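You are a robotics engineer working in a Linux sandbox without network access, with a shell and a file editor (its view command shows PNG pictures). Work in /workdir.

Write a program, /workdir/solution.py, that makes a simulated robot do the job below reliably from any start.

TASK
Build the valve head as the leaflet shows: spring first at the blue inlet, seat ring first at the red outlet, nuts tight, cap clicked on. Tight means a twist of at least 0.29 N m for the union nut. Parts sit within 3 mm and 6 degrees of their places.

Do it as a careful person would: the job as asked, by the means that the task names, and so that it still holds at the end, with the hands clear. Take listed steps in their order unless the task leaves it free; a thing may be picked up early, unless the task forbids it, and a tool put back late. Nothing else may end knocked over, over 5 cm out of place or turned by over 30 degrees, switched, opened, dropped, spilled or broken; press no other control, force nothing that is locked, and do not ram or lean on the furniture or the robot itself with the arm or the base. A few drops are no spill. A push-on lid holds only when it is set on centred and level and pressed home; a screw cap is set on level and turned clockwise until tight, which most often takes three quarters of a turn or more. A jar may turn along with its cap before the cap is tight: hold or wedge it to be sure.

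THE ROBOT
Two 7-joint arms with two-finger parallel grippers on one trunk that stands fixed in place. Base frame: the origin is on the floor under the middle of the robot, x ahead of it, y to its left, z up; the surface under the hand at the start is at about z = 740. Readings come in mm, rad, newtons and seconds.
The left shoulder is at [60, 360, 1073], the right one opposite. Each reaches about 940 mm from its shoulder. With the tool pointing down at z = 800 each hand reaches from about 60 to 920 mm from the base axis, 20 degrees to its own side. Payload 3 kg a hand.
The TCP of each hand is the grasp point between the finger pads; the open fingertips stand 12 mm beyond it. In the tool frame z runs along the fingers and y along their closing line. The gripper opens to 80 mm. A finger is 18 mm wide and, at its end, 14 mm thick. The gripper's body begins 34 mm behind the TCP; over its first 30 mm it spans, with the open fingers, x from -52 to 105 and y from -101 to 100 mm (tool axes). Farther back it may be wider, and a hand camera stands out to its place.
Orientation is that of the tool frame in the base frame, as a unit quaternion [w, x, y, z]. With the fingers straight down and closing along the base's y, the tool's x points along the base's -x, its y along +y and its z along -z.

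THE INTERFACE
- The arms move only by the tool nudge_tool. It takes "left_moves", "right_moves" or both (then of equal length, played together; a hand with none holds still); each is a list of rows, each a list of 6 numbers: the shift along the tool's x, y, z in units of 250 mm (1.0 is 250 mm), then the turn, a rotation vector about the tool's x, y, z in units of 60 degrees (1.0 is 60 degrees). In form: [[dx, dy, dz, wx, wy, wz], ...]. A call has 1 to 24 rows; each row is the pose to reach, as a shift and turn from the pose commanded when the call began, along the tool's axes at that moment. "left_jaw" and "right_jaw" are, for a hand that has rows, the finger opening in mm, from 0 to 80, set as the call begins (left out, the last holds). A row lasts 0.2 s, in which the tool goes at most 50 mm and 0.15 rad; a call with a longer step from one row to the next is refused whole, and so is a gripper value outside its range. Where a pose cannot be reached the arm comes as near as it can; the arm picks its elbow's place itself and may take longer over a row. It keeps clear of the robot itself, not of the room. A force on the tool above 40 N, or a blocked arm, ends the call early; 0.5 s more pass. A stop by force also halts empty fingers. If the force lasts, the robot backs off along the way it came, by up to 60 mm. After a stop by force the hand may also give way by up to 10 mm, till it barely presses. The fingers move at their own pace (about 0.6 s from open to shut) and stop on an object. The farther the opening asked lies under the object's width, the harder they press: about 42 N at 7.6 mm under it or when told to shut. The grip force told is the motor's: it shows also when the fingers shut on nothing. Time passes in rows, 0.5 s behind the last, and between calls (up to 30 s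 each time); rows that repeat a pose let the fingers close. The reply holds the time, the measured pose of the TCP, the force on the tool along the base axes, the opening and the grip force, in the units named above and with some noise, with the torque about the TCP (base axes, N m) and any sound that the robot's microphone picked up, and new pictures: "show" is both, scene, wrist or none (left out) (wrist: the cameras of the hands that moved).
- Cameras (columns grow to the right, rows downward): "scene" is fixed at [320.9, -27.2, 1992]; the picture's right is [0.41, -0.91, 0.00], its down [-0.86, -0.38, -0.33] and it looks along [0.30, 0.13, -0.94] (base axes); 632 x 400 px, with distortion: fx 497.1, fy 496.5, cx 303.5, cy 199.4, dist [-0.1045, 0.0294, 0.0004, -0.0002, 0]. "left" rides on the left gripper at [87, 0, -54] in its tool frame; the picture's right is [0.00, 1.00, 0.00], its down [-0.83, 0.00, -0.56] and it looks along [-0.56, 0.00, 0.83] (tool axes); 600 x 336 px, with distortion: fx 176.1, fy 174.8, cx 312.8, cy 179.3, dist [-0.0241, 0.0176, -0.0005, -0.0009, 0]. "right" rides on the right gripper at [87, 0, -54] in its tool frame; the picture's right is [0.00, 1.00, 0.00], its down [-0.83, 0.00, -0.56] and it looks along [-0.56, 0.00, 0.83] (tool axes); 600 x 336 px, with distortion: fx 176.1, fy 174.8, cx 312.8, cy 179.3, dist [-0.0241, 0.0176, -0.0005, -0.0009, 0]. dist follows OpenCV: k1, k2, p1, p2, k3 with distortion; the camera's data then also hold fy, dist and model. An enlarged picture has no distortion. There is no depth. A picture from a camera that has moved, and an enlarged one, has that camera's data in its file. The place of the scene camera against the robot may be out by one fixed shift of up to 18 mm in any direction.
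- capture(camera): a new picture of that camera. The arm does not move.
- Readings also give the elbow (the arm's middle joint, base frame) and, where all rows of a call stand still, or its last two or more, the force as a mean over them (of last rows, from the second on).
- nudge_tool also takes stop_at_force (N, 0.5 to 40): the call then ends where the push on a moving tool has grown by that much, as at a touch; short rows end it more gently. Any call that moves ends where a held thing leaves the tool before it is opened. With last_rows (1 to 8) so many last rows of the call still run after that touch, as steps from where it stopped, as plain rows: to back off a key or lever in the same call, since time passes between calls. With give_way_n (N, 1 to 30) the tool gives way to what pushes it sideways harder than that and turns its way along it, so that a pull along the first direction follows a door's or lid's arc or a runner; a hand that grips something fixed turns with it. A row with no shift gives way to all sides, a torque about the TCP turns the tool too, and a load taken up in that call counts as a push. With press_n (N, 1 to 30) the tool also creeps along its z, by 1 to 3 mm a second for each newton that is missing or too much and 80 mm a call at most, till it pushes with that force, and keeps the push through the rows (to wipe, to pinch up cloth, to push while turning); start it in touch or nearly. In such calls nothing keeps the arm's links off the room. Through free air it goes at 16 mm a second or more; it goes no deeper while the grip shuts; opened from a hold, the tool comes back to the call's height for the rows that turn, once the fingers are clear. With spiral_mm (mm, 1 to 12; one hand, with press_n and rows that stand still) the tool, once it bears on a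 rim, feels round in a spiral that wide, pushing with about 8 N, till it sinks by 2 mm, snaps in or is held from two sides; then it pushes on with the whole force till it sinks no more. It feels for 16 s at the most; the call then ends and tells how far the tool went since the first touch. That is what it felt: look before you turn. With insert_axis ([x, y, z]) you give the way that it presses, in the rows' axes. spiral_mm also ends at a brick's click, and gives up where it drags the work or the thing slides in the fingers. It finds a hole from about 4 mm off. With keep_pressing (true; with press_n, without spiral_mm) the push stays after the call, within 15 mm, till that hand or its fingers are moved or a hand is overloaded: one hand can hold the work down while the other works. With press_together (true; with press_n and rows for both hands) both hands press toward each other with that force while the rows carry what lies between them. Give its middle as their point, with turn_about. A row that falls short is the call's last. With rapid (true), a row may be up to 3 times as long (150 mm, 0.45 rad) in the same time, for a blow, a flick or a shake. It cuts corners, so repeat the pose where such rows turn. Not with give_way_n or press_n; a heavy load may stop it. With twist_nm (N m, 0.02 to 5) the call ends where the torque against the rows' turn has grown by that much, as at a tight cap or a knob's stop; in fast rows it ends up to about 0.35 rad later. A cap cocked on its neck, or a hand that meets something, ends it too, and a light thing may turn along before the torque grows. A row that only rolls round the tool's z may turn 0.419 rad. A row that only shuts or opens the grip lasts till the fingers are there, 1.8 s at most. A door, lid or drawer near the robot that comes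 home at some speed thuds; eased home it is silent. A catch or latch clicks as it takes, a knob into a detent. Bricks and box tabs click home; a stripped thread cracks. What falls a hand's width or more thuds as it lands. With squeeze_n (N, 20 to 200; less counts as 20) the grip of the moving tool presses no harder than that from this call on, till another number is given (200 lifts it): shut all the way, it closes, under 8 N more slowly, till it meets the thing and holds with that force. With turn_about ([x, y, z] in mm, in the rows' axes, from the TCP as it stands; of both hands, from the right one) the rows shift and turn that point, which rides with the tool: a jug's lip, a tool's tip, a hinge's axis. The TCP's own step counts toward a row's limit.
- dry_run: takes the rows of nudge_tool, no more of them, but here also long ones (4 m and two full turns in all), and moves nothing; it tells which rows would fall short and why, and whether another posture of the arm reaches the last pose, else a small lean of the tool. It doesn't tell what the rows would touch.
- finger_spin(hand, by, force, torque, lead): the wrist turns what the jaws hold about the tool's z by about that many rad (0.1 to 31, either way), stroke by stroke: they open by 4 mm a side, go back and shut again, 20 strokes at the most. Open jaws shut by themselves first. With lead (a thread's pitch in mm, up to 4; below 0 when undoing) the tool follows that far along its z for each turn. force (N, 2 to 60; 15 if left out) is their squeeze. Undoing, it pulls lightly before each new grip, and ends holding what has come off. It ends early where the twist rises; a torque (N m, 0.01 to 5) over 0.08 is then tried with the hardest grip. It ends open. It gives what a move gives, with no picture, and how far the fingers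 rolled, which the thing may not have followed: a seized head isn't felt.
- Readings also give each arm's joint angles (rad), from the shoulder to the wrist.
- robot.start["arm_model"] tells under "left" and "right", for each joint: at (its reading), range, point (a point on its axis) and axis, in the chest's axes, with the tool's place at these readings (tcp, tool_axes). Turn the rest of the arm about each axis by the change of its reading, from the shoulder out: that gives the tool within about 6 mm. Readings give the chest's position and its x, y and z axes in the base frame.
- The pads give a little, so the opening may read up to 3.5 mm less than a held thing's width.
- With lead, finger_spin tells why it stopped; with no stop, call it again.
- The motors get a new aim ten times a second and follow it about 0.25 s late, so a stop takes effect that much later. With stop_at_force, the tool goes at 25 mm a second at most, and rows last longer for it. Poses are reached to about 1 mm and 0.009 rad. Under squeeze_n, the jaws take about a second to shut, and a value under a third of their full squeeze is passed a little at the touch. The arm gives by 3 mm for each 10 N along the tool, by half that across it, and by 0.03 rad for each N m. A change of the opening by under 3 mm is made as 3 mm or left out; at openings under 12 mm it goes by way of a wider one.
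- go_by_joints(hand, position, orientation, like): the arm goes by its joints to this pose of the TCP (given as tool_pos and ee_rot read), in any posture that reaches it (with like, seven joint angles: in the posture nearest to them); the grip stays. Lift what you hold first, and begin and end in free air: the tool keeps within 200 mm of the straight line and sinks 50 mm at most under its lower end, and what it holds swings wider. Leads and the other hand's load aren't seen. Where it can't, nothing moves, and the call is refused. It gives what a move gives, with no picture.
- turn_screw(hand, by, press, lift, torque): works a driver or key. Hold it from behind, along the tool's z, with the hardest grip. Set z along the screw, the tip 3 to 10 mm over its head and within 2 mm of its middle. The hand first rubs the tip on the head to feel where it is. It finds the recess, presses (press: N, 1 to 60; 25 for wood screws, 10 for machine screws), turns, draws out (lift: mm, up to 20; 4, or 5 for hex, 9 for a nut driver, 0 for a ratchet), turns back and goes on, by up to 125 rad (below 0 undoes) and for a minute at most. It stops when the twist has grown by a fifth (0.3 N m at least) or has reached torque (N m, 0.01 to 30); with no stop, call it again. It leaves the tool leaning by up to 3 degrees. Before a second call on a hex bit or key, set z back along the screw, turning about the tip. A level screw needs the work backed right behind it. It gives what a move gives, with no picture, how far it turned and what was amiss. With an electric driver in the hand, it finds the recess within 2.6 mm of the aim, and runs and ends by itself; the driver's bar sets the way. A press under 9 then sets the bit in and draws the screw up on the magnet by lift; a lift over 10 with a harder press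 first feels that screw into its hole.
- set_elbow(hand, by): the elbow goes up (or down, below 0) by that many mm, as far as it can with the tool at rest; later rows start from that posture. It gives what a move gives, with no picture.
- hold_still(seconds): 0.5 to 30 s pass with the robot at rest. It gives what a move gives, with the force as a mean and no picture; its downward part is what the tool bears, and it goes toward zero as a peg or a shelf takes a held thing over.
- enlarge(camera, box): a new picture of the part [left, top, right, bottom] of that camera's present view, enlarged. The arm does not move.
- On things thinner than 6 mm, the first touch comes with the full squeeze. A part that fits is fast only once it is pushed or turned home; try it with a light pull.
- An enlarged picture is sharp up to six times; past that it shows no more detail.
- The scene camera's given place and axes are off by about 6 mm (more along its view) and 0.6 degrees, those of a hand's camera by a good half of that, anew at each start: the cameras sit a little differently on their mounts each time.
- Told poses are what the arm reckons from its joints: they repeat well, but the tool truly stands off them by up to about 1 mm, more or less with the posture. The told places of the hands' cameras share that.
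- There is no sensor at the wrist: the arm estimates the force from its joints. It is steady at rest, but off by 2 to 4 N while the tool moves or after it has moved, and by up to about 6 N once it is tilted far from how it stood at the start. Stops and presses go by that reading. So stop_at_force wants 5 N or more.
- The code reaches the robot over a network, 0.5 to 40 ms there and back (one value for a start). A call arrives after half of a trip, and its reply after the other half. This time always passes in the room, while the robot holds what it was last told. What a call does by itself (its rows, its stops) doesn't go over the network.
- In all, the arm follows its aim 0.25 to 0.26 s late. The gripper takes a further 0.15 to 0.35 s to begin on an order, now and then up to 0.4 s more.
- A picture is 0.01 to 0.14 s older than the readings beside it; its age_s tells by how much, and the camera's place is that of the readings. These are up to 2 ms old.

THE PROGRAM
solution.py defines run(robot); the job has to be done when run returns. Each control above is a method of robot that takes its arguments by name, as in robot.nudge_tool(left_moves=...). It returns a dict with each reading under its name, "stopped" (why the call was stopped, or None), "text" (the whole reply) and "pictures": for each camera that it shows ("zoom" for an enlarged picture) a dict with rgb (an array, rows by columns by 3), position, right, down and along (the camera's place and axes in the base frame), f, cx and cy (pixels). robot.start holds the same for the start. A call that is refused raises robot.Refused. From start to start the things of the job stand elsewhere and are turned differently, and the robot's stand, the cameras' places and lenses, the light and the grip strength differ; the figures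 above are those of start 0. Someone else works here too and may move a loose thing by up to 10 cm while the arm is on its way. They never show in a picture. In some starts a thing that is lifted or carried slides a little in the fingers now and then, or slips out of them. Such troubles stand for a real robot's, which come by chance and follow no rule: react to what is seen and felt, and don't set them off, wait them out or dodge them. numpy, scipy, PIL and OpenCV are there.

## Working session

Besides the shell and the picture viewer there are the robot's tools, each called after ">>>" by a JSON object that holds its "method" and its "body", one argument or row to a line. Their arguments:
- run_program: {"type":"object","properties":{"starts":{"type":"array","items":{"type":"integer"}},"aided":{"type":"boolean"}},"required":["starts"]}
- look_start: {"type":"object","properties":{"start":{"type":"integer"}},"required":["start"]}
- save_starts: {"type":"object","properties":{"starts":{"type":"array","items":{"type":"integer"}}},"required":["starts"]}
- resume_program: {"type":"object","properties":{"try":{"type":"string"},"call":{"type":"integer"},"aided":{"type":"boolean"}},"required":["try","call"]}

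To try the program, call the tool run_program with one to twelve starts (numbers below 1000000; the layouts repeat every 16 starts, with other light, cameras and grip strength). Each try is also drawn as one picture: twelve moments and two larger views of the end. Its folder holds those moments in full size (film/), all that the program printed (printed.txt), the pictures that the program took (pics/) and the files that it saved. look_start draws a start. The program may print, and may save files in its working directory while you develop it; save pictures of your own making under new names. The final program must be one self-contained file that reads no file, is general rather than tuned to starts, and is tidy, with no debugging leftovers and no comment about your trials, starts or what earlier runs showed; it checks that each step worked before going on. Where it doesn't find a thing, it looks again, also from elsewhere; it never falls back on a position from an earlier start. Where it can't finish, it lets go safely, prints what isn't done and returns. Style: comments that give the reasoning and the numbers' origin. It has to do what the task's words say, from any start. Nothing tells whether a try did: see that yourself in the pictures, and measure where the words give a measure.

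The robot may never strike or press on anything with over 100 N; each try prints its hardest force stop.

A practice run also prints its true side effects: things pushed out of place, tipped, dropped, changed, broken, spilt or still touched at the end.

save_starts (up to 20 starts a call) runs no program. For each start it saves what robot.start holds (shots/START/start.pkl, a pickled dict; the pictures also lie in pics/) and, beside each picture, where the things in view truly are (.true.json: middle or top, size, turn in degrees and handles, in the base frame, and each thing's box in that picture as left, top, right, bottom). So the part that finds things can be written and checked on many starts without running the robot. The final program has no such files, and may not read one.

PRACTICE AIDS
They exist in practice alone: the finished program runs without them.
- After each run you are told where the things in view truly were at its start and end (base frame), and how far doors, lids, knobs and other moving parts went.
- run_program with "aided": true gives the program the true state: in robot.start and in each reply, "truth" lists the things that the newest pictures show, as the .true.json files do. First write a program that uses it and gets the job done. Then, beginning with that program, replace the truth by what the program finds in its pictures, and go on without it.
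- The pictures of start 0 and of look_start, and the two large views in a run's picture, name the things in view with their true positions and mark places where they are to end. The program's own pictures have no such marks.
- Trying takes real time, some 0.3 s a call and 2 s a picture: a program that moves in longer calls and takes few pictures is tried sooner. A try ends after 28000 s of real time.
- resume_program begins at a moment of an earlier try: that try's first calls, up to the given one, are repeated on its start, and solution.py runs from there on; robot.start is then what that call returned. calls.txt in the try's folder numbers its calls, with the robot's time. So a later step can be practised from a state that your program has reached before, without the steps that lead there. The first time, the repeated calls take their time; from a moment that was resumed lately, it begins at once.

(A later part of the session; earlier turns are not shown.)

```bash
cd /workdir; ls; wc -l src/*; cat mk.sh; cat src/d_job.py
```

```text
__pycache__
dev
mk.sh
pics
runs
shots
solution.py
src
src_v1
start0
  400 src/a_vision.py
  211 src/b_robot.py
  143 src/c_bench.py
  659 src/d_job.py
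   90 src/z_debug.py
 1503 total
#!/bin/bash
# dev build: with the debug wrapper (and an experiment file, if given); "final": without
cd /workdir; if [ "$1" = final ]; then cat src/[a-y]_*.py > solution.py; else cat src/[a-z]_*.py $1 > solution.py; fi; python -m py_compile solution.py && wc -l solution.py


# ---------------------------------------------------------------- the job

# The leaflet's steps, each with the height of the fitted part's middle over the bench (the port's
# floor and the parts' heights added up). The outlet's nut goes on before the inlet's.
Step = collections.namedtuple("Step", "shape colour height")
STEPS = [Step(*step) for step in (
    (SPRING, "blue", 24.5), (RING, "red", 20), (BALL, "blue", 41), (BALL, "red", 33), (RING, "blue", 53),
    (SPRING, "red", 49), (GASKET, "blue", 62), (GASKET, "red", 62), (TAIL, "blue", 86.5), (NOZZLE, "red", 91),
    (NUT, "red", 67), (NUT, "blue", 67), (CAP, "red", 113))]

# tips: the fingertips' height over the part's foot; width: what the gripper reads on it; sink: how
# far the foot goes into the port (the cap: over the nozzle) before it is let go; slack: by how
# much it may stop short of that. The fingers can't follow into a port, so small parts are held
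# high up and sunk till the tips reach the rim. The flanges and the nut come to rest 2 mm in.
# A gasket is squashed to 25 mm to get a hold on it, and springs back as it drops into its recess.
Hold = collections.namedtuple("Hold", "tips width sink slack")
HOLDS = {SPRING: Hold(11, 28.5, 10, 3), RING: Hold(8, 28.5, 8, 2.5), BALL: Hold(7, 20.5, 7, 3),
         GASKET: Hold(0.7, 25, 0, 2), TAIL: Hold(22, 19.8, 3, 3.8), NOZZLE: Hold(14, 18.2, 3, 3.8),
         NUT: Hold(11, 53, 2.5, 4), CAP: Hold(6, 18.2, 12, 4)}

Grip = collections.namedtuple("Grip", "hand at axes gap pitch")


class Mishap(Exception):
    """Something went amiss that another attempt may mend."""


class Failure(Exception):
    """The job can't be finished."""


class Job:
    def __init__(self, robot):
        self.rig, self.bench = Rig(robot), Bench()
        self.hands = Hand(self.rig, "left"), Hand(self.rig, "right")
        self.hand = None            # the one at work; the other is parked
        self.main = self.hands[0]   # the one that reaches both ports
        self.steps = list(STEPS)    # those still to do
        self.ready = False          # whether the load sits in the fingers as the port needs it
        self.delivered = False      # whether this step's part may be in the port by now
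        self.looks = 0              # how many surveys have been made
        self.bad_grips = []         # those that have failed in this step
        self.clearance = 10         # kept under the hand and its load on the way

    # ------------------------------------------------------------ getting about

    def use(self, hand):
        """Park the other arm beside the trunk, and bring this one over the bench."""
        if hand is not self.hand:
            self.park(self.hands[hand is self.hands[0]])
            self.hand = hand
            hand.sweep([(self.lookout(hand), DOWN)] * 2)
            if hand.mat is None:
                view = hand.look(level(hand.at) + UP * self.bench.top, 150)
                hand.mat = np.median(tint(view.rgb)[..., :2], axis=(0, 1))

    def lookout(self, hand):
        """A place over the near half of the bench, higher than anything that stands there."""
        return np.array([520.0, 160.0 * hand.sign, self.bench.top + 280])

    def park(self, hand):
        if hand is self.hand:
            self.travel(self.lookout(hand), DOWN)
        hand.sweep([(np.array([400.0, 340.0 * hand.sign - 40, self.bench.top + 300]), DOWN)])

    def travel(self, at, axes, jaw=None):
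        """Go there with room to spare all round, ending higher if need be.

        A load is carried as low as the bench allows, so that it hasn't far to fall should it
        slip. Where the hand would swing into a leaflet or a wall, it draws back before it turns.
        """
        hand, heights = self.hand, self.bench.heights(12)
        outline, start, end = hand.outline(jaw), hand.aim, (at, axes)
        back = [(p + 130 * unit(level(self.lookout(hand) - p)), r) for p, r in (start, end)]
        best = None
        for route in ([start, end], [start, back[0], end], [start, back[1], end], [start, *back, end]):
            poses = [start] + [pose for leg in zip(route, route[1:]) for pose in hand.line(*leg, 20, 7)]
            floor = np.array([p[2] + self.clearance + self.bench.overlap(heights, p, r, outline) for p, r in poses])
            cost = max(floor.max(), start[0][2], at[2], self.bench.top + 165) + 10 * len(route)
            if best is None or cost < best[0]:
                best = cost, poses, floor
        _, poses, floor = best
        last = max(at[2], floor[-1])
        floor = ndimage.maximum_filter1d(floor, 3)
        floor[[0, -1]] = np.maximum(floor[[0, -1]], [start[0][2], last])
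        if hand.load:
            floor = ndimage.grey_closing(floor, 7, mode="nearest")
        else:
            floor = np.maximum(floor, [p[2] for p, _ in poses])
            floor = np.minimum(np.maximum.accumulate(floor), np.maximum.accumulate(floor[::-1])[::-1])
        way = [(level(p) + UP * z, r) for (p, r), z in zip(poses, floor)]
        # The arm lags by a quarter of a second; repeated poses keep it from cutting the corners.
        arrived = ((floor[0] < start[0][2] + 2 or hand.move(*way[0], step=25))
                   and hand.sweep([*way[1:], way[-1], *[(level(at) + UP * last, axes)] * 2]))
        self.check_grip()
        if not arrived:
            self.clearance += 30
            raise Mishap("the arm was stopped on its way")
        if jaw is not None:
            hand.open(jaw)

    def view(self, target, axes, distance, slant, radius):
        self.travel(viewpoint(target, axes, distance, slant), axes)
        return self.hand.look(target, radius)

    # ------------------------------------------------------------ getting to know the bench

    def survey(self):
        """Overlapping pictures of all that this arm can reach, the last row leaning to see farther.
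        Each survey is taken from places a little aside from those of the one before."""
        views, aside = [], 25 * (toward(100 * self.looks) - EX)
        self.looks += 1
        for row, (x, pitch) in enumerate(((440, 0), (570, 0), (700, 0), (810, 22))):
            for y in (360 if row else 310, 160, -30)[::(-1) ** row]:
                target = np.array([x, y * self.hand.sign, self.bench.top]) + aside
                views.append(self.view(target, posture(0, pitch), 346, 15, 150))
        self.bench.surveys[self.hand] = views
        self.bench.chart()
        return views

    def take_stock(self, views):
        self.bench.take_stock(views, [step.shape for step in self.steps])

    def begin(self):
        """Find the body, calibrate the camera on it, touch it for its height, and list the parts."""
        bench = self.bench
        for hand in self.hands:
            self.use(hand)
            views = self.survey()
            if bench.find_body(views):
                break
        else:
            raise Mishap("the valve body is nowhere to be seen")
        port, sights = self.sight_port()
        self.calibrate(port, sights, 4.0)
        self.touch(port)
        self.calibrate(port, sights, 0.15)
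        for view in views:
            view.correct(hand.mount)
        bench.chart()
        bench.find_body(views)
        self.take_stock(views)
        self.main = next((hand for hand in self.hands if all(
            hand.reaches(stack[0].at + 45 * UP, posture(0)) for stack in bench.stacks.values())), hand)

    def landmark(self, stack):
        """What shows best where a port is: its rim, or the nut that covers that."""
        return next((thing for thing in stack if thing.shape is NUT), stack[0])

    def sight_port(self):
        """Pictures of the nearer port from all sides, from near and far, and with the tool leaning."""
        hand = self.hand
        mark = min(map(self.landmark, self.bench.stacks.values()), key=lambda thing: norm(thing.at - hand.shoulder))
        sights = []
        for yaw, pitch, distance, slant in ((0, 0, 230, 20), (0, 0, 130, 8), (70, 0, 140, 35), (0, 20, 150, 25),
                                            (0, -20, 150, 42), (-70, 0, 140, 35), (0, 0, 140, 35)):
            axes = posture(heading(mark.at - hand.shoulder) + yaw, pitch)
            if hand.reaches(viewpoint(mark.top, axes, distance, slant), axes):
                sights.append(self.view(mark.top, axes, distance, slant, 42))
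        return mark, sights

    def calibrate(self, mark, sights, height_doubt):
        """Find the camera's error on its mount that makes all the sights agree on the mark's top."""
        hand = self.hand
        for _ in range(2):
            seen = []
            for view in sights:
                view.correct(hand.mount)
                others, ray = self.bench.neighbours(mark), unit(mark.top - view.eye)
                match = refine(search(mark, [view], 14, others), [view], shifts(4 * ray), others)
                if match.score > 0.45:
                    seen.append((view, (match.top - view.eye) @ view.axes))
            if len(seen) < 4:
                raise Mishap("the port doesn't show well enough to calibrate the camera")

            def errors(x):
                # Doubts: the mount as told; a sight 0.25 mm across the ray and 1 mm along it.
                errors = [x[:3] / 3.5, x[3:6] / 0.35, [(x[8] - mark.top[2]) / height_doubt]]
                for view, own in seen:
                    view.correct(x[:6])
                    error = (x[6:] - view.eye) @ view.axes - own
                    errors.append((error - 0.75 * (error @ unit(own)) * unit(own)) / 0.25)
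                return np.concatenate(errors)

            x = least_squares(errors, np.r_[hand.mount, mark.top], loss="soft_l1", f_scale=2).x
            hand.mount, hand.calibrated = x[:6], True
            stack = next(stack for stack in self.bench.stacks.values() if mark in stack)
            self.bench.shift(stack, (x[6:] - mark.top) * [1, 1, height_doubt > 1])

    def touch(self, port):
        """Set both fingertips on the port's rim: a picture tells heights less well than that."""
        hand, axes = self.hand, self.hand.aim[1]
        self.travel(port.top + UP * (TIP + 10), axes, jaw=27)
        if hand.feel(port.top + UP * (TIP - 8), step=1.5, force=6):
            raise Mishap("the fingertips found no rim on the port")
        self.bench.top = hand.at[2] - TIP - PORT.height
        for stack in self.bench.stacks.values():
            stack[0].at[2] = self.bench.top + PORT.height / 2

    def employ(self, hand):
        """Take up work with that hand, calibrating its camera the first time."""
        self.use(hand)
        if not hand.calibrated:
            self.calibrate(*self.sight_port(), 0.15)

    def locate(self, shape):
        """The nearest part of that shape; if none is listed, look again, then with the other arm."""
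        for hand in (None, self.main, *self.hands[::-1], *self.hands[::-1]):
            if hand:
                self.employ(hand)
                self.take_stock(self.survey())
            listed = [thing for thing in self.bench.loose if thing.shape is shape]
            if listed:
                return min(listed, key=lambda thing: norm(thing.at - self.hand.at))
        raise Failure(f"no {shape.name} is to be seen")

    def forget(self, shape):
        """Strike the parts of that shape off the list, so that the bench is surveyed again."""
        self.bench.loose = [thing for thing in self.bench.loose if thing.shape is not shape]

    # ------------------------------------------------------------ picking up

    def grip_at(self, hand, thing, yaw, pitch):
        shape, axes = thing.shape, posture(yaw, pitch)
        tip = thing.at + UP * (HOLDS[shape].tips - shape.height / 2)
        gap = HOLDS[shape].width + 22
        if shape is GASKET:
            # Only the lower corner of a leaning fingertip gets down beside so thin a part,
            # and it has to reach the lower side of a gasket that leans.
            tip += 9 * abs(axes[2, 0]) * UP + np.sign(pitch) * max(0, 0.4 * (abs(pitch) - 8)) * toward(yaw)
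            tip -= max(0, shape.radius * abs(thing.axis @ axes[:, 1]) - 0.5) * UP
        return Grip(hand, tip - TIP * axes[:, 2], axes, gap, pitch)

    def plan(self, thing):
        """The best grip: within reach, with room round the hand, and if it can be, ready to insert."""
        bench = self.bench
        solid = [bench.heights(margin, 0, thing) for margin in (2, 6, 10, 16)]
        unknown = bench.heights(6, 70, thing)
        options = []
        for hand, pitch, yaw in itertools.product(
                self.hands, (0, 10, -10, 15, -15, 20, -20, 25, -25, 32, -32), range(-180, 180, 10)):
            grip = self.grip_at(hand, thing, yaw, pitch)
            if hand.reaches(grip.at, grip.axes) and hand.reaches(grip.at + 70 * UP, grip.axes):
                direct = pitch == 0 and hand is self.main and thing.tilt < 6
                cost = 8 * (not direct) + 0.2 * abs(pitch) + 6 * (hand is not self.main)
                cost += 0.012 * norm(turn_of(grip.axes @ hand.axes.T)) + 0.006 * abs(hand.split(grip.at, grip.axes)[0])
                cost += 6 * sum(norm(turn_of(grip.axes @ bad.axes.T)) < 25 for bad in self.bad_grips)
                cost += 45 * max(0, abs(thing.axis @ grip.axes[:, 1]) - 0.03)   # close along a level line of it
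                options.append((cost, grip))
        best = np.inf, None
        for cost, grip in sorted(options, key=lambda option: option[0]):
            if cost >= best[0]:
                break
            outline = np.vstack([HULL, fingers(grip.gap)]) - UP
            met = [bench.overlap(heights, grip.at, grip.axes, outline) > 0 for heights in (*solid, unknown)]
            eye = grip.at + 55 * UP + grip.axes @ CAMERA
            hidden = bench.overlap(solid[1], thing.at, np.eye(3), np.linspace(0, eye - thing.at, 30)) > 0
            cost += np.dot(met, (np.inf if met[0] else 0, 12, 4, 2, 3)) + 5 * hidden
            best = min(best, (cost, grip), key=lambda option: option[0])
        if best[1] is None:
            raise Mishap(f"there is no room to take the {thing.shape.name}")
        return best[1]

    def examine(self, thing):
        """Look at a loose part from close by and put its place right."""
        hand, shape, others = self.hand, thing.shape, self.bench.neighbours(thing)
        views = [hand.look(thing.at, shape.radius + 22)]
        if shape is GASKET:
            # It may lean on the rack, at a height that only a second look from the side can tell.
            leans = [0 * UP] + [18 * toward(a) for a in range(0, 360, 60)]
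< truncated lines 293-385 >
...eld = self.hand, self.hand.held
        view = hand.look(held.at, held.shape.radius + 14)
        y = hand.axes[:, 1]
        plane = unit(np.cross(y, held.at - view.eye)), 0.3 * y
        freedoms = turns(5 * y) * (held.shape is not BALL)
        match = refine(search(held, [view], 7, plane=plane, spun=False), [view], freedoms, plane=plane)
        lean = angle(match.axis, -hand.axes[:, 2]) - 5 * (held.shape in (SPRING, OVAL))     # these show it less well
        if abs((match.at - held.at) @ plane[0]) > (3 if held.shape is BALL else 1.1) or lean > 3.5:
            hand.held, self.ready = match, False
        else:
            hand.held = Thing(held.shape, held.at + y * ((match.at - held.at) @ y) / 2, held.axes)

    def set_down(self):
        """Stand the load upright on free mat, where the main hand can take it from straight above."""
        hand, bench, shape = self.hand, self.bench, self.steps[0].shape
        self.travel(hand.aim[0] + 15 * UP, hand.aim[1])
        self.check_load()
        upright = turn_onto(hand.held.axis, UP) @ hand.axes
        room = ndimage.distance_transform_edt((bench.heights(0) <= bench.top + 1) & ~bench.edge) * bench.CELL
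        ports = np.mean([stack[0].at for stack in bench.stacks.values()], axis=0)
        # Nearer is better, but not at the cost of room for the fingers and, by the ports, the hand.
        costs = (bench.distance(hand.at) + 6 * np.maximum(55 - room, 0) + 6 * np.maximum(140 - bench.distance(ports), 0)
                 + 1e4 * ((bench.distance(self.main.shoulder) > 740) | (room < 30)))
        heights, outline = bench.heights(8, 0), np.vstack([HULL, fingers(60)])
        for _ in range(60):
            spot = np.r_[bench.places.reshape(-1, 2)[costs.argmin()], bench.top + shape.height / 2]
            costs[bench.distance(spot) < 20] = np.inf
            for yaw in sorted(range(-170, 181, 10), key=abs):
                axes = turn(UP * yaw) @ upright
                at = spot - axes @ hand.load.at
                if hand.reaches(at, axes) and bench.overlap(heights, at, axes, outline) < 4:
                    self.travel(at + 12 * UP, axes)
                    hand.feel(at - 0.5 * UP, step=3, force=6)
                    self.release()
                    bench.loose.append(Thing(shape, spot))
                    return
        raise Mishap("there is no free place on the mat")

    def release(self):
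        hand = self.hand
        gap = 46 if hand.load.shape is OVAL else hand.gap + 9
        hand.load = None
        hand.open(gap)
        hand.move(hand.aim[0] + 14 * UP, step=5)

    # ------------------------------------------------------------ fitting

    def window(self, colour):
        """The yaws, clockwise, at which the gripper's bar stays 30 degrees clear of the other port:
        if they are within reach, those with the camera on the side away from it."""
        port, other = (self.bench.stacks[c][0].at for c in sorted(self.bench.stacks, key=lambda c: c != colour))
        return max(([yaw for yaw in heading(other - port) + flip + np.arange(60, -61, -10)
                     if self.main.reaches(port + 50 * UP, posture(yaw))] for flip in (0, 180)),
                   key=lambda yaws: min(len(yaws), 11))

    def align(self, colour):
        """Put the port's place right from a picture, and return the point where the next part enters."""
        stack = self.bench.stacks[colour]
        mark = self.landmark(stack)
        view = self.hand.look(mark.top, 45)
        others = self.bench.neighbours(mark) + [self.hand.held] * bool(self.hand.load)
        match = refine(search(mark, [view], 14, others), [view], (), others)
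        if match.score < 0.45:
            self.bench.find_body(self.survey())
            raise Mishap(f"the {colour} port is no longer where it was")
        self.bench.shift(stack, match.at - mark.at)
        if not (self.hand.load and self.hand.load.shape is CAP):
            return stack[0].top
        nozzle = next(thing for thing in stack if thing.shape is NOZZLE)
        return refine(nozzle, [view], turns(EX, EY), [mark, self.hand.held]).top

    def insert(self, shape, colour):
        """Sink the load into the port; it is let go only if it went in."""
        hand, stack, yaws = self.hand, self.bench.stacks[colour], self.window(colour)
        axes = posture(yaws[0] if shape is NUT else yaws[len(yaws) // 2])
        highest = max(thing.top[2] for thing in stack)

        def tcp(foot):
            return foot - axes @ hand.load.foot

        def check():
            self.check_grip()
            self.check_load()
            if not self.ready:
                raise Mishap(f"the {shape.name} has slid in the fingers")

        self.travel(tcp(level(stack[0].at) + UP * max(stack[0].top[2] + 42, highest + 22)), axes)
        check()
        mouth = self.align(colour)
        above = tcp(level(mouth) + UP * (highest + 3))
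        goal = tcp(mouth - UP * HOLDS[shape].sink)
        goal[2] = max(goal[2], stack[0].top[2] + TIP + 0.3)
        hand.move(level(above) + UP * hand.aim[0][2], axes)
        if hand.feel(above, step=5):
            hand.settle(above, axes)
            check()
            self.delivered = True
            if shape is NUT and hand.feel(tcp(mouth + 3 * UP), step=3):
                hand.settle(tcp(mouth + 3 * UP), axes)
            # A chamfer may stop the first push while it draws the part to the middle.
            for _ in range(2):
                if hand.at[2] - goal[2] > 0.8:
                    hand.feel(level(hand.aim[0]) + UP * goal[2], step=2, force=6, trust=0)
        self.check_grip()
        if hand.at[2] - goal[2] > HOLDS[shape].slack:
            raise Mishap(f"the {shape.name} did not go into the {colour} port")
        if shape is GASKET:
            hand.settle(goal, axes)
        self.release()

    def screw(self, colour):
        """Run the nut down in strokes, then tighten it in small steps with the twist read at rest.

        The thread (2 mm pitch) runs freely for three turns, and the twist then grows by about
        0.045 N m a degree. The reading is off by up to 0.2 N m, so when it shows the nut tight,
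        6 degrees more make sure of that. Bearing down keeps the body from turning along.
        """
        hand, yaws, turned, slowly = self.hand, self.window(colour), 0.0, False
        # Any lower, and the gripper's bar would stand on the nozzle.
        at = self.bench.stacks[colour][0].top + UP * 19.6
        self.travel(at + 40 * UP, posture(yaws[0]), jaw=64)
        hand.feel(at)
        while turned < 5.5 * 360:
            yaw = yaws[0]
            hand.move(at, posture(yaw), jaw=64)
            hand.settle(at, posture(yaw), 0.6)
            hand.shut(60)
            if abs(hand.gap - HOLDS[NUT].width) > 2.5:
                raise Mishap(f"the fingers did not close on the {colour} nut")
            middle, tight = hand.aim[0], False
            while yaw > yaws[-1] + 1 and not tight:
                slowly |= turned + yaw - yaws[-1] > 2.75 * 360
                step = 10 if slowly else yaw - yaws[-1]
                yaw, turned = yaw - step, turned + step
                if slowly:
                    hand.move(middle - 4 * UP, posture(yaw), turn_step=3, trust=0)
                    if hand.read("torque")[2] > 0.35:
                        hand.move(middle - 4 * UP, posture(yaw - 6), turn_step=2, trust=0)
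                        yaw, tight = yaw - 6, hand.read("torque")[2] > 0.35
                elif not hand.move(middle - UP * step / 180, posture(yaw), trust=0, twist_nm=0.5):
                    slowly = True
                    break
            hand.move(hand.at, hand.axes, trust=0)      # ease off before the fingers open
            hand.open(64)
            if tight:
                hand.move(at + 40 * UP, step=10)
                return
        raise Mishap(f"the {colour} nut does not get tight")

    def click(self, cap):
        """Press the cap home with the shut fingertips; it takes about 11 N, and the arm gives 0.4 mm a newton."""
        hand, axes = self.hand, self.hand.aim[1]
        self.travel(cap.top + UP * (TIP + 12), axes)
        hand.shut(20)
        hand.feel(cap.top + UP * (TIP - 3), step=2, force=6)
        at = hand.at
        for depth in (7, 10, 13):
            if "snap" not in self.rig.heard:
                hand.move(at - UP * depth, step=1.5, trust=0)
        hand.move(at + UP * 15, step=4, trust=0)
        if "snap" not in self.rig.heard:
            raise Mishap("the cap did not click")

    def due(self, step):
        """The part where the leaflet wants it."""
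        return Thing(step.shape, level(self.bench.stacks[step.colour][0].at) + UP * (self.bench.top + step.height))

    def inspect(self, step, raised=(0,), turned=0):
        """The part as a picture shows it at its place, or by one of the `raised` heights over that.
        The port's place is put right from the same picture. Parts in the port are seen from above."""
        stack, yaws = self.bench.stacks[step.colour], self.window(step.colour)
        inside = self.due(step).top[2] < stack[0].top[2]
        poses = [(posture(yaws[len(yaws) // 2] + turned + more), 125, 4 if inside else 30)
                 for more in (0, 45, -45, 90, -90, 135, -135, 180)]
        target = stack[0].top if inside else self.due(step).at
        pose = next((p for p in poses if self.hand.reaches(viewpoint(target, *p), p[0])), poses[0])
        view = self.view(target, *pose, 38)
        if inside:
            port = refine(search(stack[0], [view], 4), [view])
            self.bench.shift(stack, (port.at - stack[0].at) * (port.score > 0.45))
        freedoms = [] if inside else shifts(2 * UP) + turns(3 * EX, 3 * EY)
        matches = [search(Thing(step.shape, self.due(step).at + UP * height), [view], 5, stack) for height in raised]
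        return max((refine(match, [view], freedoms, stack) for match in matches),
                   key=lambda match: match.score - 0.004 * match.at[2])

    def prod(self, step):
        """Push down a spring or ring that hangs in the bore, with one finger in and one outside.
        The finger widens toward its root, and fits down to 22 mm under the rim."""
        port, yaws = self.bench.stacks[step.colour][0], self.window(step.colour)
        axes = posture(yaws[len(yaws) // 2])
        over = port.top + 19.5 * axes[:, 1] + UP * (TIP + 5)
        self.travel(over + 10 * UP, axes, jaw=22)
        self.hand.settle(over, axes)
        self.hand.feel(level(over) + UP * (TIP + max(self.due(step).top[2], port.top[2] - 22)), step=3)
        self.hand.move(over, step=5)

    def centre(self, gasket, colour):
        """Push a gasket that rides on the rim into its recess, by closing to its width just over the rim."""
        hand, port = self.hand, self.bench.stacks[colour][0]
        at = port.top + UP * (TIP + 0.8)
        options = [posture(yaw) for yaw in range(-180, 180, 10) if hand.reaches(at, posture(yaw))]
        axes = max(options, key=lambda axes: abs(axes[:, 1] @ (gasket.at - port.at)))
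        self.travel(at + 10 * UP, axes, jaw=56)
        hand.feel(at, step=2)
        hand.settle(at, axes)
        hand.open(34)
        hand.open(46)
        hand.move(at + 14 * UP, step=5)

    def confirm(self, step):
        """See that the part lies in the port as it should, and help it there if it doesn't."""
        shape, colour, _ = step
        port = self.bench.stacks[colour][0]
        raised = {SPRING: (0, 10, 20, 30, 40), RING: (0, 10, 20, 30, 40), NUT: (0, 6)}.get(shape, (0,))
        raised = [height for height in raised if self.due(step).foot[2] + height < port.top[2] + 2 or not height]
        for turned in (0, 60, -60, 0):
            seen = self.inspect(step, raised, turned)
            off = seen.at - self.due(step).at
            if seen.score < 0.4:
                continue
            if shape in (SPRING, RING) and off[2] > 15:
                self.prod(step)
            elif shape is GASKET and norm(off) > 1.2:
                self.centre(seen, colour)
            elif shape.colour not in ("metal", "yellow") or (seen.tilt < 3 and norm(level(seen.foot - port.at)) < 2.2):
                return
        self.delivered = False
        if seen.score > 0.4 and shape in (TAIL, NOZZLE, NUT, CAP):
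            self.bench.loose.append(seen)
            raise Mishap(f"the {shape.name} sits askew on the {colour} port")
        if seen.score > 0.4:
            raise Failure(f"the {shape.name} is stuck in the {colour} port")
        self.forget(shape)
        raise Mishap(f"the {shape.name} is not in the {colour} port")

    def fit(self, step):
        """One step of the leaflet, with fresh attempts for as long as they may help."""
        shape, colour, _ = step
        self.bad_grips, self.rig.heard, self.clearance, self.delivered = [], "", 10, False
        for _ in range(16):
            try:
                if not (self.hand.load or self.delivered):
                    self.pick(shape)
                if self.hand.load:
                    self.delivered = False
                    if not self.ready:
                        self.set_down()
                        continue
                    self.insert(shape, colour)
                self.confirm(step)
                if shape is NUT:
                    self.screw(colour)
                    if self.inspect(step, (0, 6)).at[2] > self.due(step).at[2] + 3:
                        raise Failure(f"the {colour} nut has jammed on its way down")
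                if shape is CAP:
                    self.click(self.due(step))
                    self.confirm(step)
                self.bench.stacks[colour].append(self.due(step))
                return
            except Mishap as mishap:
                print(f"Trying again: {mishap}.")
        raise Failure(f"the {shape.name} could not be fitted to the {colour} port")

    def attempt(self, action, times):
        """Do that, trying again after a mishap; False if it never went well."""
        for _ in range(times):
            try:
                action()
                return True
            except Mishap as mishap:
                print(f"Trying again: {mishap}.")
        return False

    def withdraw(self):
        """Put down what is still held, and take the hand away."""
        if self.hand.load:
            self.set_down()
        self.park(self.hand)

    def run(self):
        try:
            if not self.attempt(self.begin, 3):
                raise Failure("the work could not be begun")
            while self.steps:
                self.fit(self.steps[0])
                self.steps.pop(0)
            print("The valve head is built.")
        except Failure as failure:
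            print(f"Giving up: {failure}. Not done:",
                  ", ".join(f"{shape.name} at the {colour} port" for shape, colour, _ in self.steps))
        self.attempt(self.withdraw, 3)


def run(robot):
    Job(robot).run()
```

```bash
cd /workdir; sed -n 285,395p src/d_job.py
```

```text
        else:
            match = refine(search(thing, views, 14, others), views, (), others)
        if match.score < 0.45 or colour_share(match, views[0], others) < 0.4:
            self.forget(shape)
            raise Mishap(f"the {shape.name} is no longer where it was")
        thing.at, thing.axes = match.at, match.axes

    def pick(self, shape):
        thing = self.locate(shape)
        grip = self.plan(thing)
        for _ in range(3):
            self.employ(grip.hand)
            self.travel(grip.at + 55 * UP, grip.axes, jaw=grip.gap)
            self.examine(thing)
            before, grip = grip, self.plan(thing)
            if grip.hand is before.hand:
                break
        hand = self.hand
        if shape is GASKET or norm(turn_of(grip.axes @ before.axes.T)) > 1 or norm(grip.at - before.at) > 8:
            # Look once more from this very posture, in which the arm's small errors cancel.
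            self.travel(grip.at + 40 * UP, grip.axes, jaw=grip.gap)
            view = hand.look(thing.at, shape.radius + 15)
            match = refine(search(thing, [view], 4), [view])
            grip = grip._replace(at=grip.at + match.at - thing.at)
            thing.at, thing.axes = match.at, match.axes
        self.bad_grips.append(grip)
        hand.move(level(grip.at) + UP * hand.aim[0][2], grip.axes)
        if hand.feel(grip.at + 7 * UP, step=5):
            hand.settle(grip.at + 7 * UP, grip.axes, 1.0)
            hand.feel(grip.at, step=2, force=6)
        if hand.at[2] - grip.at[2] > (1.9 if shape is GASKET else 3):
            raise Mishap(f"the fingers met something above the {shape.name}")
        self.close_on(thing, grip)
        self.bad_grips.pop()

    def squash(self, grip):
        """Close on a gasket, which takes 2.5 N. A finger that meets the rack takes more: then try higher."""
        hand = self.hand
        for _ in range(3):
            at = hand.at
            hand.play([hand.aim] * 2, trust=0, jaw=HOLDS[GASKET].width, squeeze_n=20)
            if hand.read("grip_force") < 4 and norm(hand.at - at) < 1.5:
                return
            hand.open(grip.gap)
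            hand.move(at + 1.3 * UP)
        raise Mishap("the rack is in the way of the fingers")

    def close_on(self, thing, grip):
        """Shut the fingers, and note how the part sits in them while its height is still known."""
        hand, shape, others = self.hand, thing.shape, self.bench.neighbours(thing)
        if shape is GASKET:
            self.squash(grip)
        else:
            hand.shut(20)
        if abs(hand.gap - HOLDS[shape].width) > 2.2 or hand.read("grip_force") < 1:
            hand.open(grip.gap)
            raise Mishap(f"the fingers did not close on the {shape.name} as they should")
        self.bench.loose.remove(thing)
        # The fingers centre it and square it up along their closing line.
        y = hand.axes[:, 1]
        at, axis = thing.at + y * ((hand.at - thing.at) @ y), unit(thing.axis - y * (thing.axis @ y))
        view = hand.look(at, shape.radius + 12)
        if shape is GASKET:
            held, freedoms = Thing(OVAL, at, np.c_[np.cross(y, axis), y, axis]), turns(5 * y)
        else:
            held, freedoms = Thing(shape, at, turn_onto(thing.axis, axis) @ thing.axes), ()
        hand.held = refine(search(held, [view], 3, others), [view], freedoms, others)
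        hand.load_gap = hand.gap
        self.ready = hand is self.main and grip.pitch == 0 and hand.held.tilt < 6

    def check_grip(self):
        hand = self.hand
        if hand.load and (hand.gap < hand.load_gap - 2.5 or hand.read("grip_force") < 0.8):
            hand.load = None
            self.forget(self.steps[0].shape)
            raise Mishap(f"the {self.steps[0].shape.name} slipped out of the fingers")

    def check_load(self):
        """See how the part sits in the fingers now. One picture can't tell a slide along the
        fingers from one across them, so a part that has slid is no longer ready for the port."""
        hand, held = self.hand, self.hand.held
        view = hand.look(held.at, held.shape.radius + 14)
        y = hand.axes[:, 1]
        plane = unit(np.cross(y, held.at - view.eye)), 0.3 * y
        freedoms = turns(5 * y) * (held.shape is not BALL)
        match = refine(search(held, [view], 7, plane=plane, spun=False), [view], freedoms, plane=plane)
        lean = angle(match.axis, -hand.axes[:, 2]) - 5 * (held.shape in (SPRING, OVAL))     # these show it less well
        if abs((match.at - held.at) @ plane[0]) > (3 if held.shape is BALL else 1.1) or lean > 3.5:
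            hand.held, self.ready = match, False
        else:
            hand.held = Thing(held.shape, held.at + y * ((match.at - held.at) @ y) / 2, held.axes)

    def set_down(self):
        """Stand the load upright on free mat, where the main hand can take it from straight above."""
        hand, bench, shape = self.hand, self.bench, self.steps[0].shape
        self.travel(hand.aim[0] + 15 * UP, hand.aim[1])
        self.check_load()
        upright = turn_onto(hand.held.axis, UP) @ hand.axes
        room = ndimage.distance_transform_edt((bench.heights(0) <= bench.top + 1) & ~bench.edge) * bench.CELL
        ports = np.mean([stack[0].at for stack in bench.stacks.values()], axis=0)
        # Nearer is better, but not at the cost of room for the fingers and, by the ports, the hand.
        costs = (bench.distance(hand.at) + 6 * np.maximum(55 - room, 0) + 6 * np.maximum(140 - bench.distance(ports), 0)
                 + 1e4 * ((bench.distance(self.main.shoulder) > 740) | (room < 30)))
        heights, outline = bench.heights(8, 0), np.vstack([HULL, fingers(60)])
        for _ in range(60):
            spot = np.r_[bench.places.reshape(-1, 2)[costs.argmin()], bench.top + shape.height / 2]
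            costs[bench.distance(spot) < 20] = np.inf
            for yaw in sorted(range(-170, 181, 10), key=abs):
                axes = turn(UP * yaw) @ upright
                at = spot - axes @ hand.load.at
                if hand.reaches(at, axes) and bench.overlap(heights, at, axes, outline) < 4:
```

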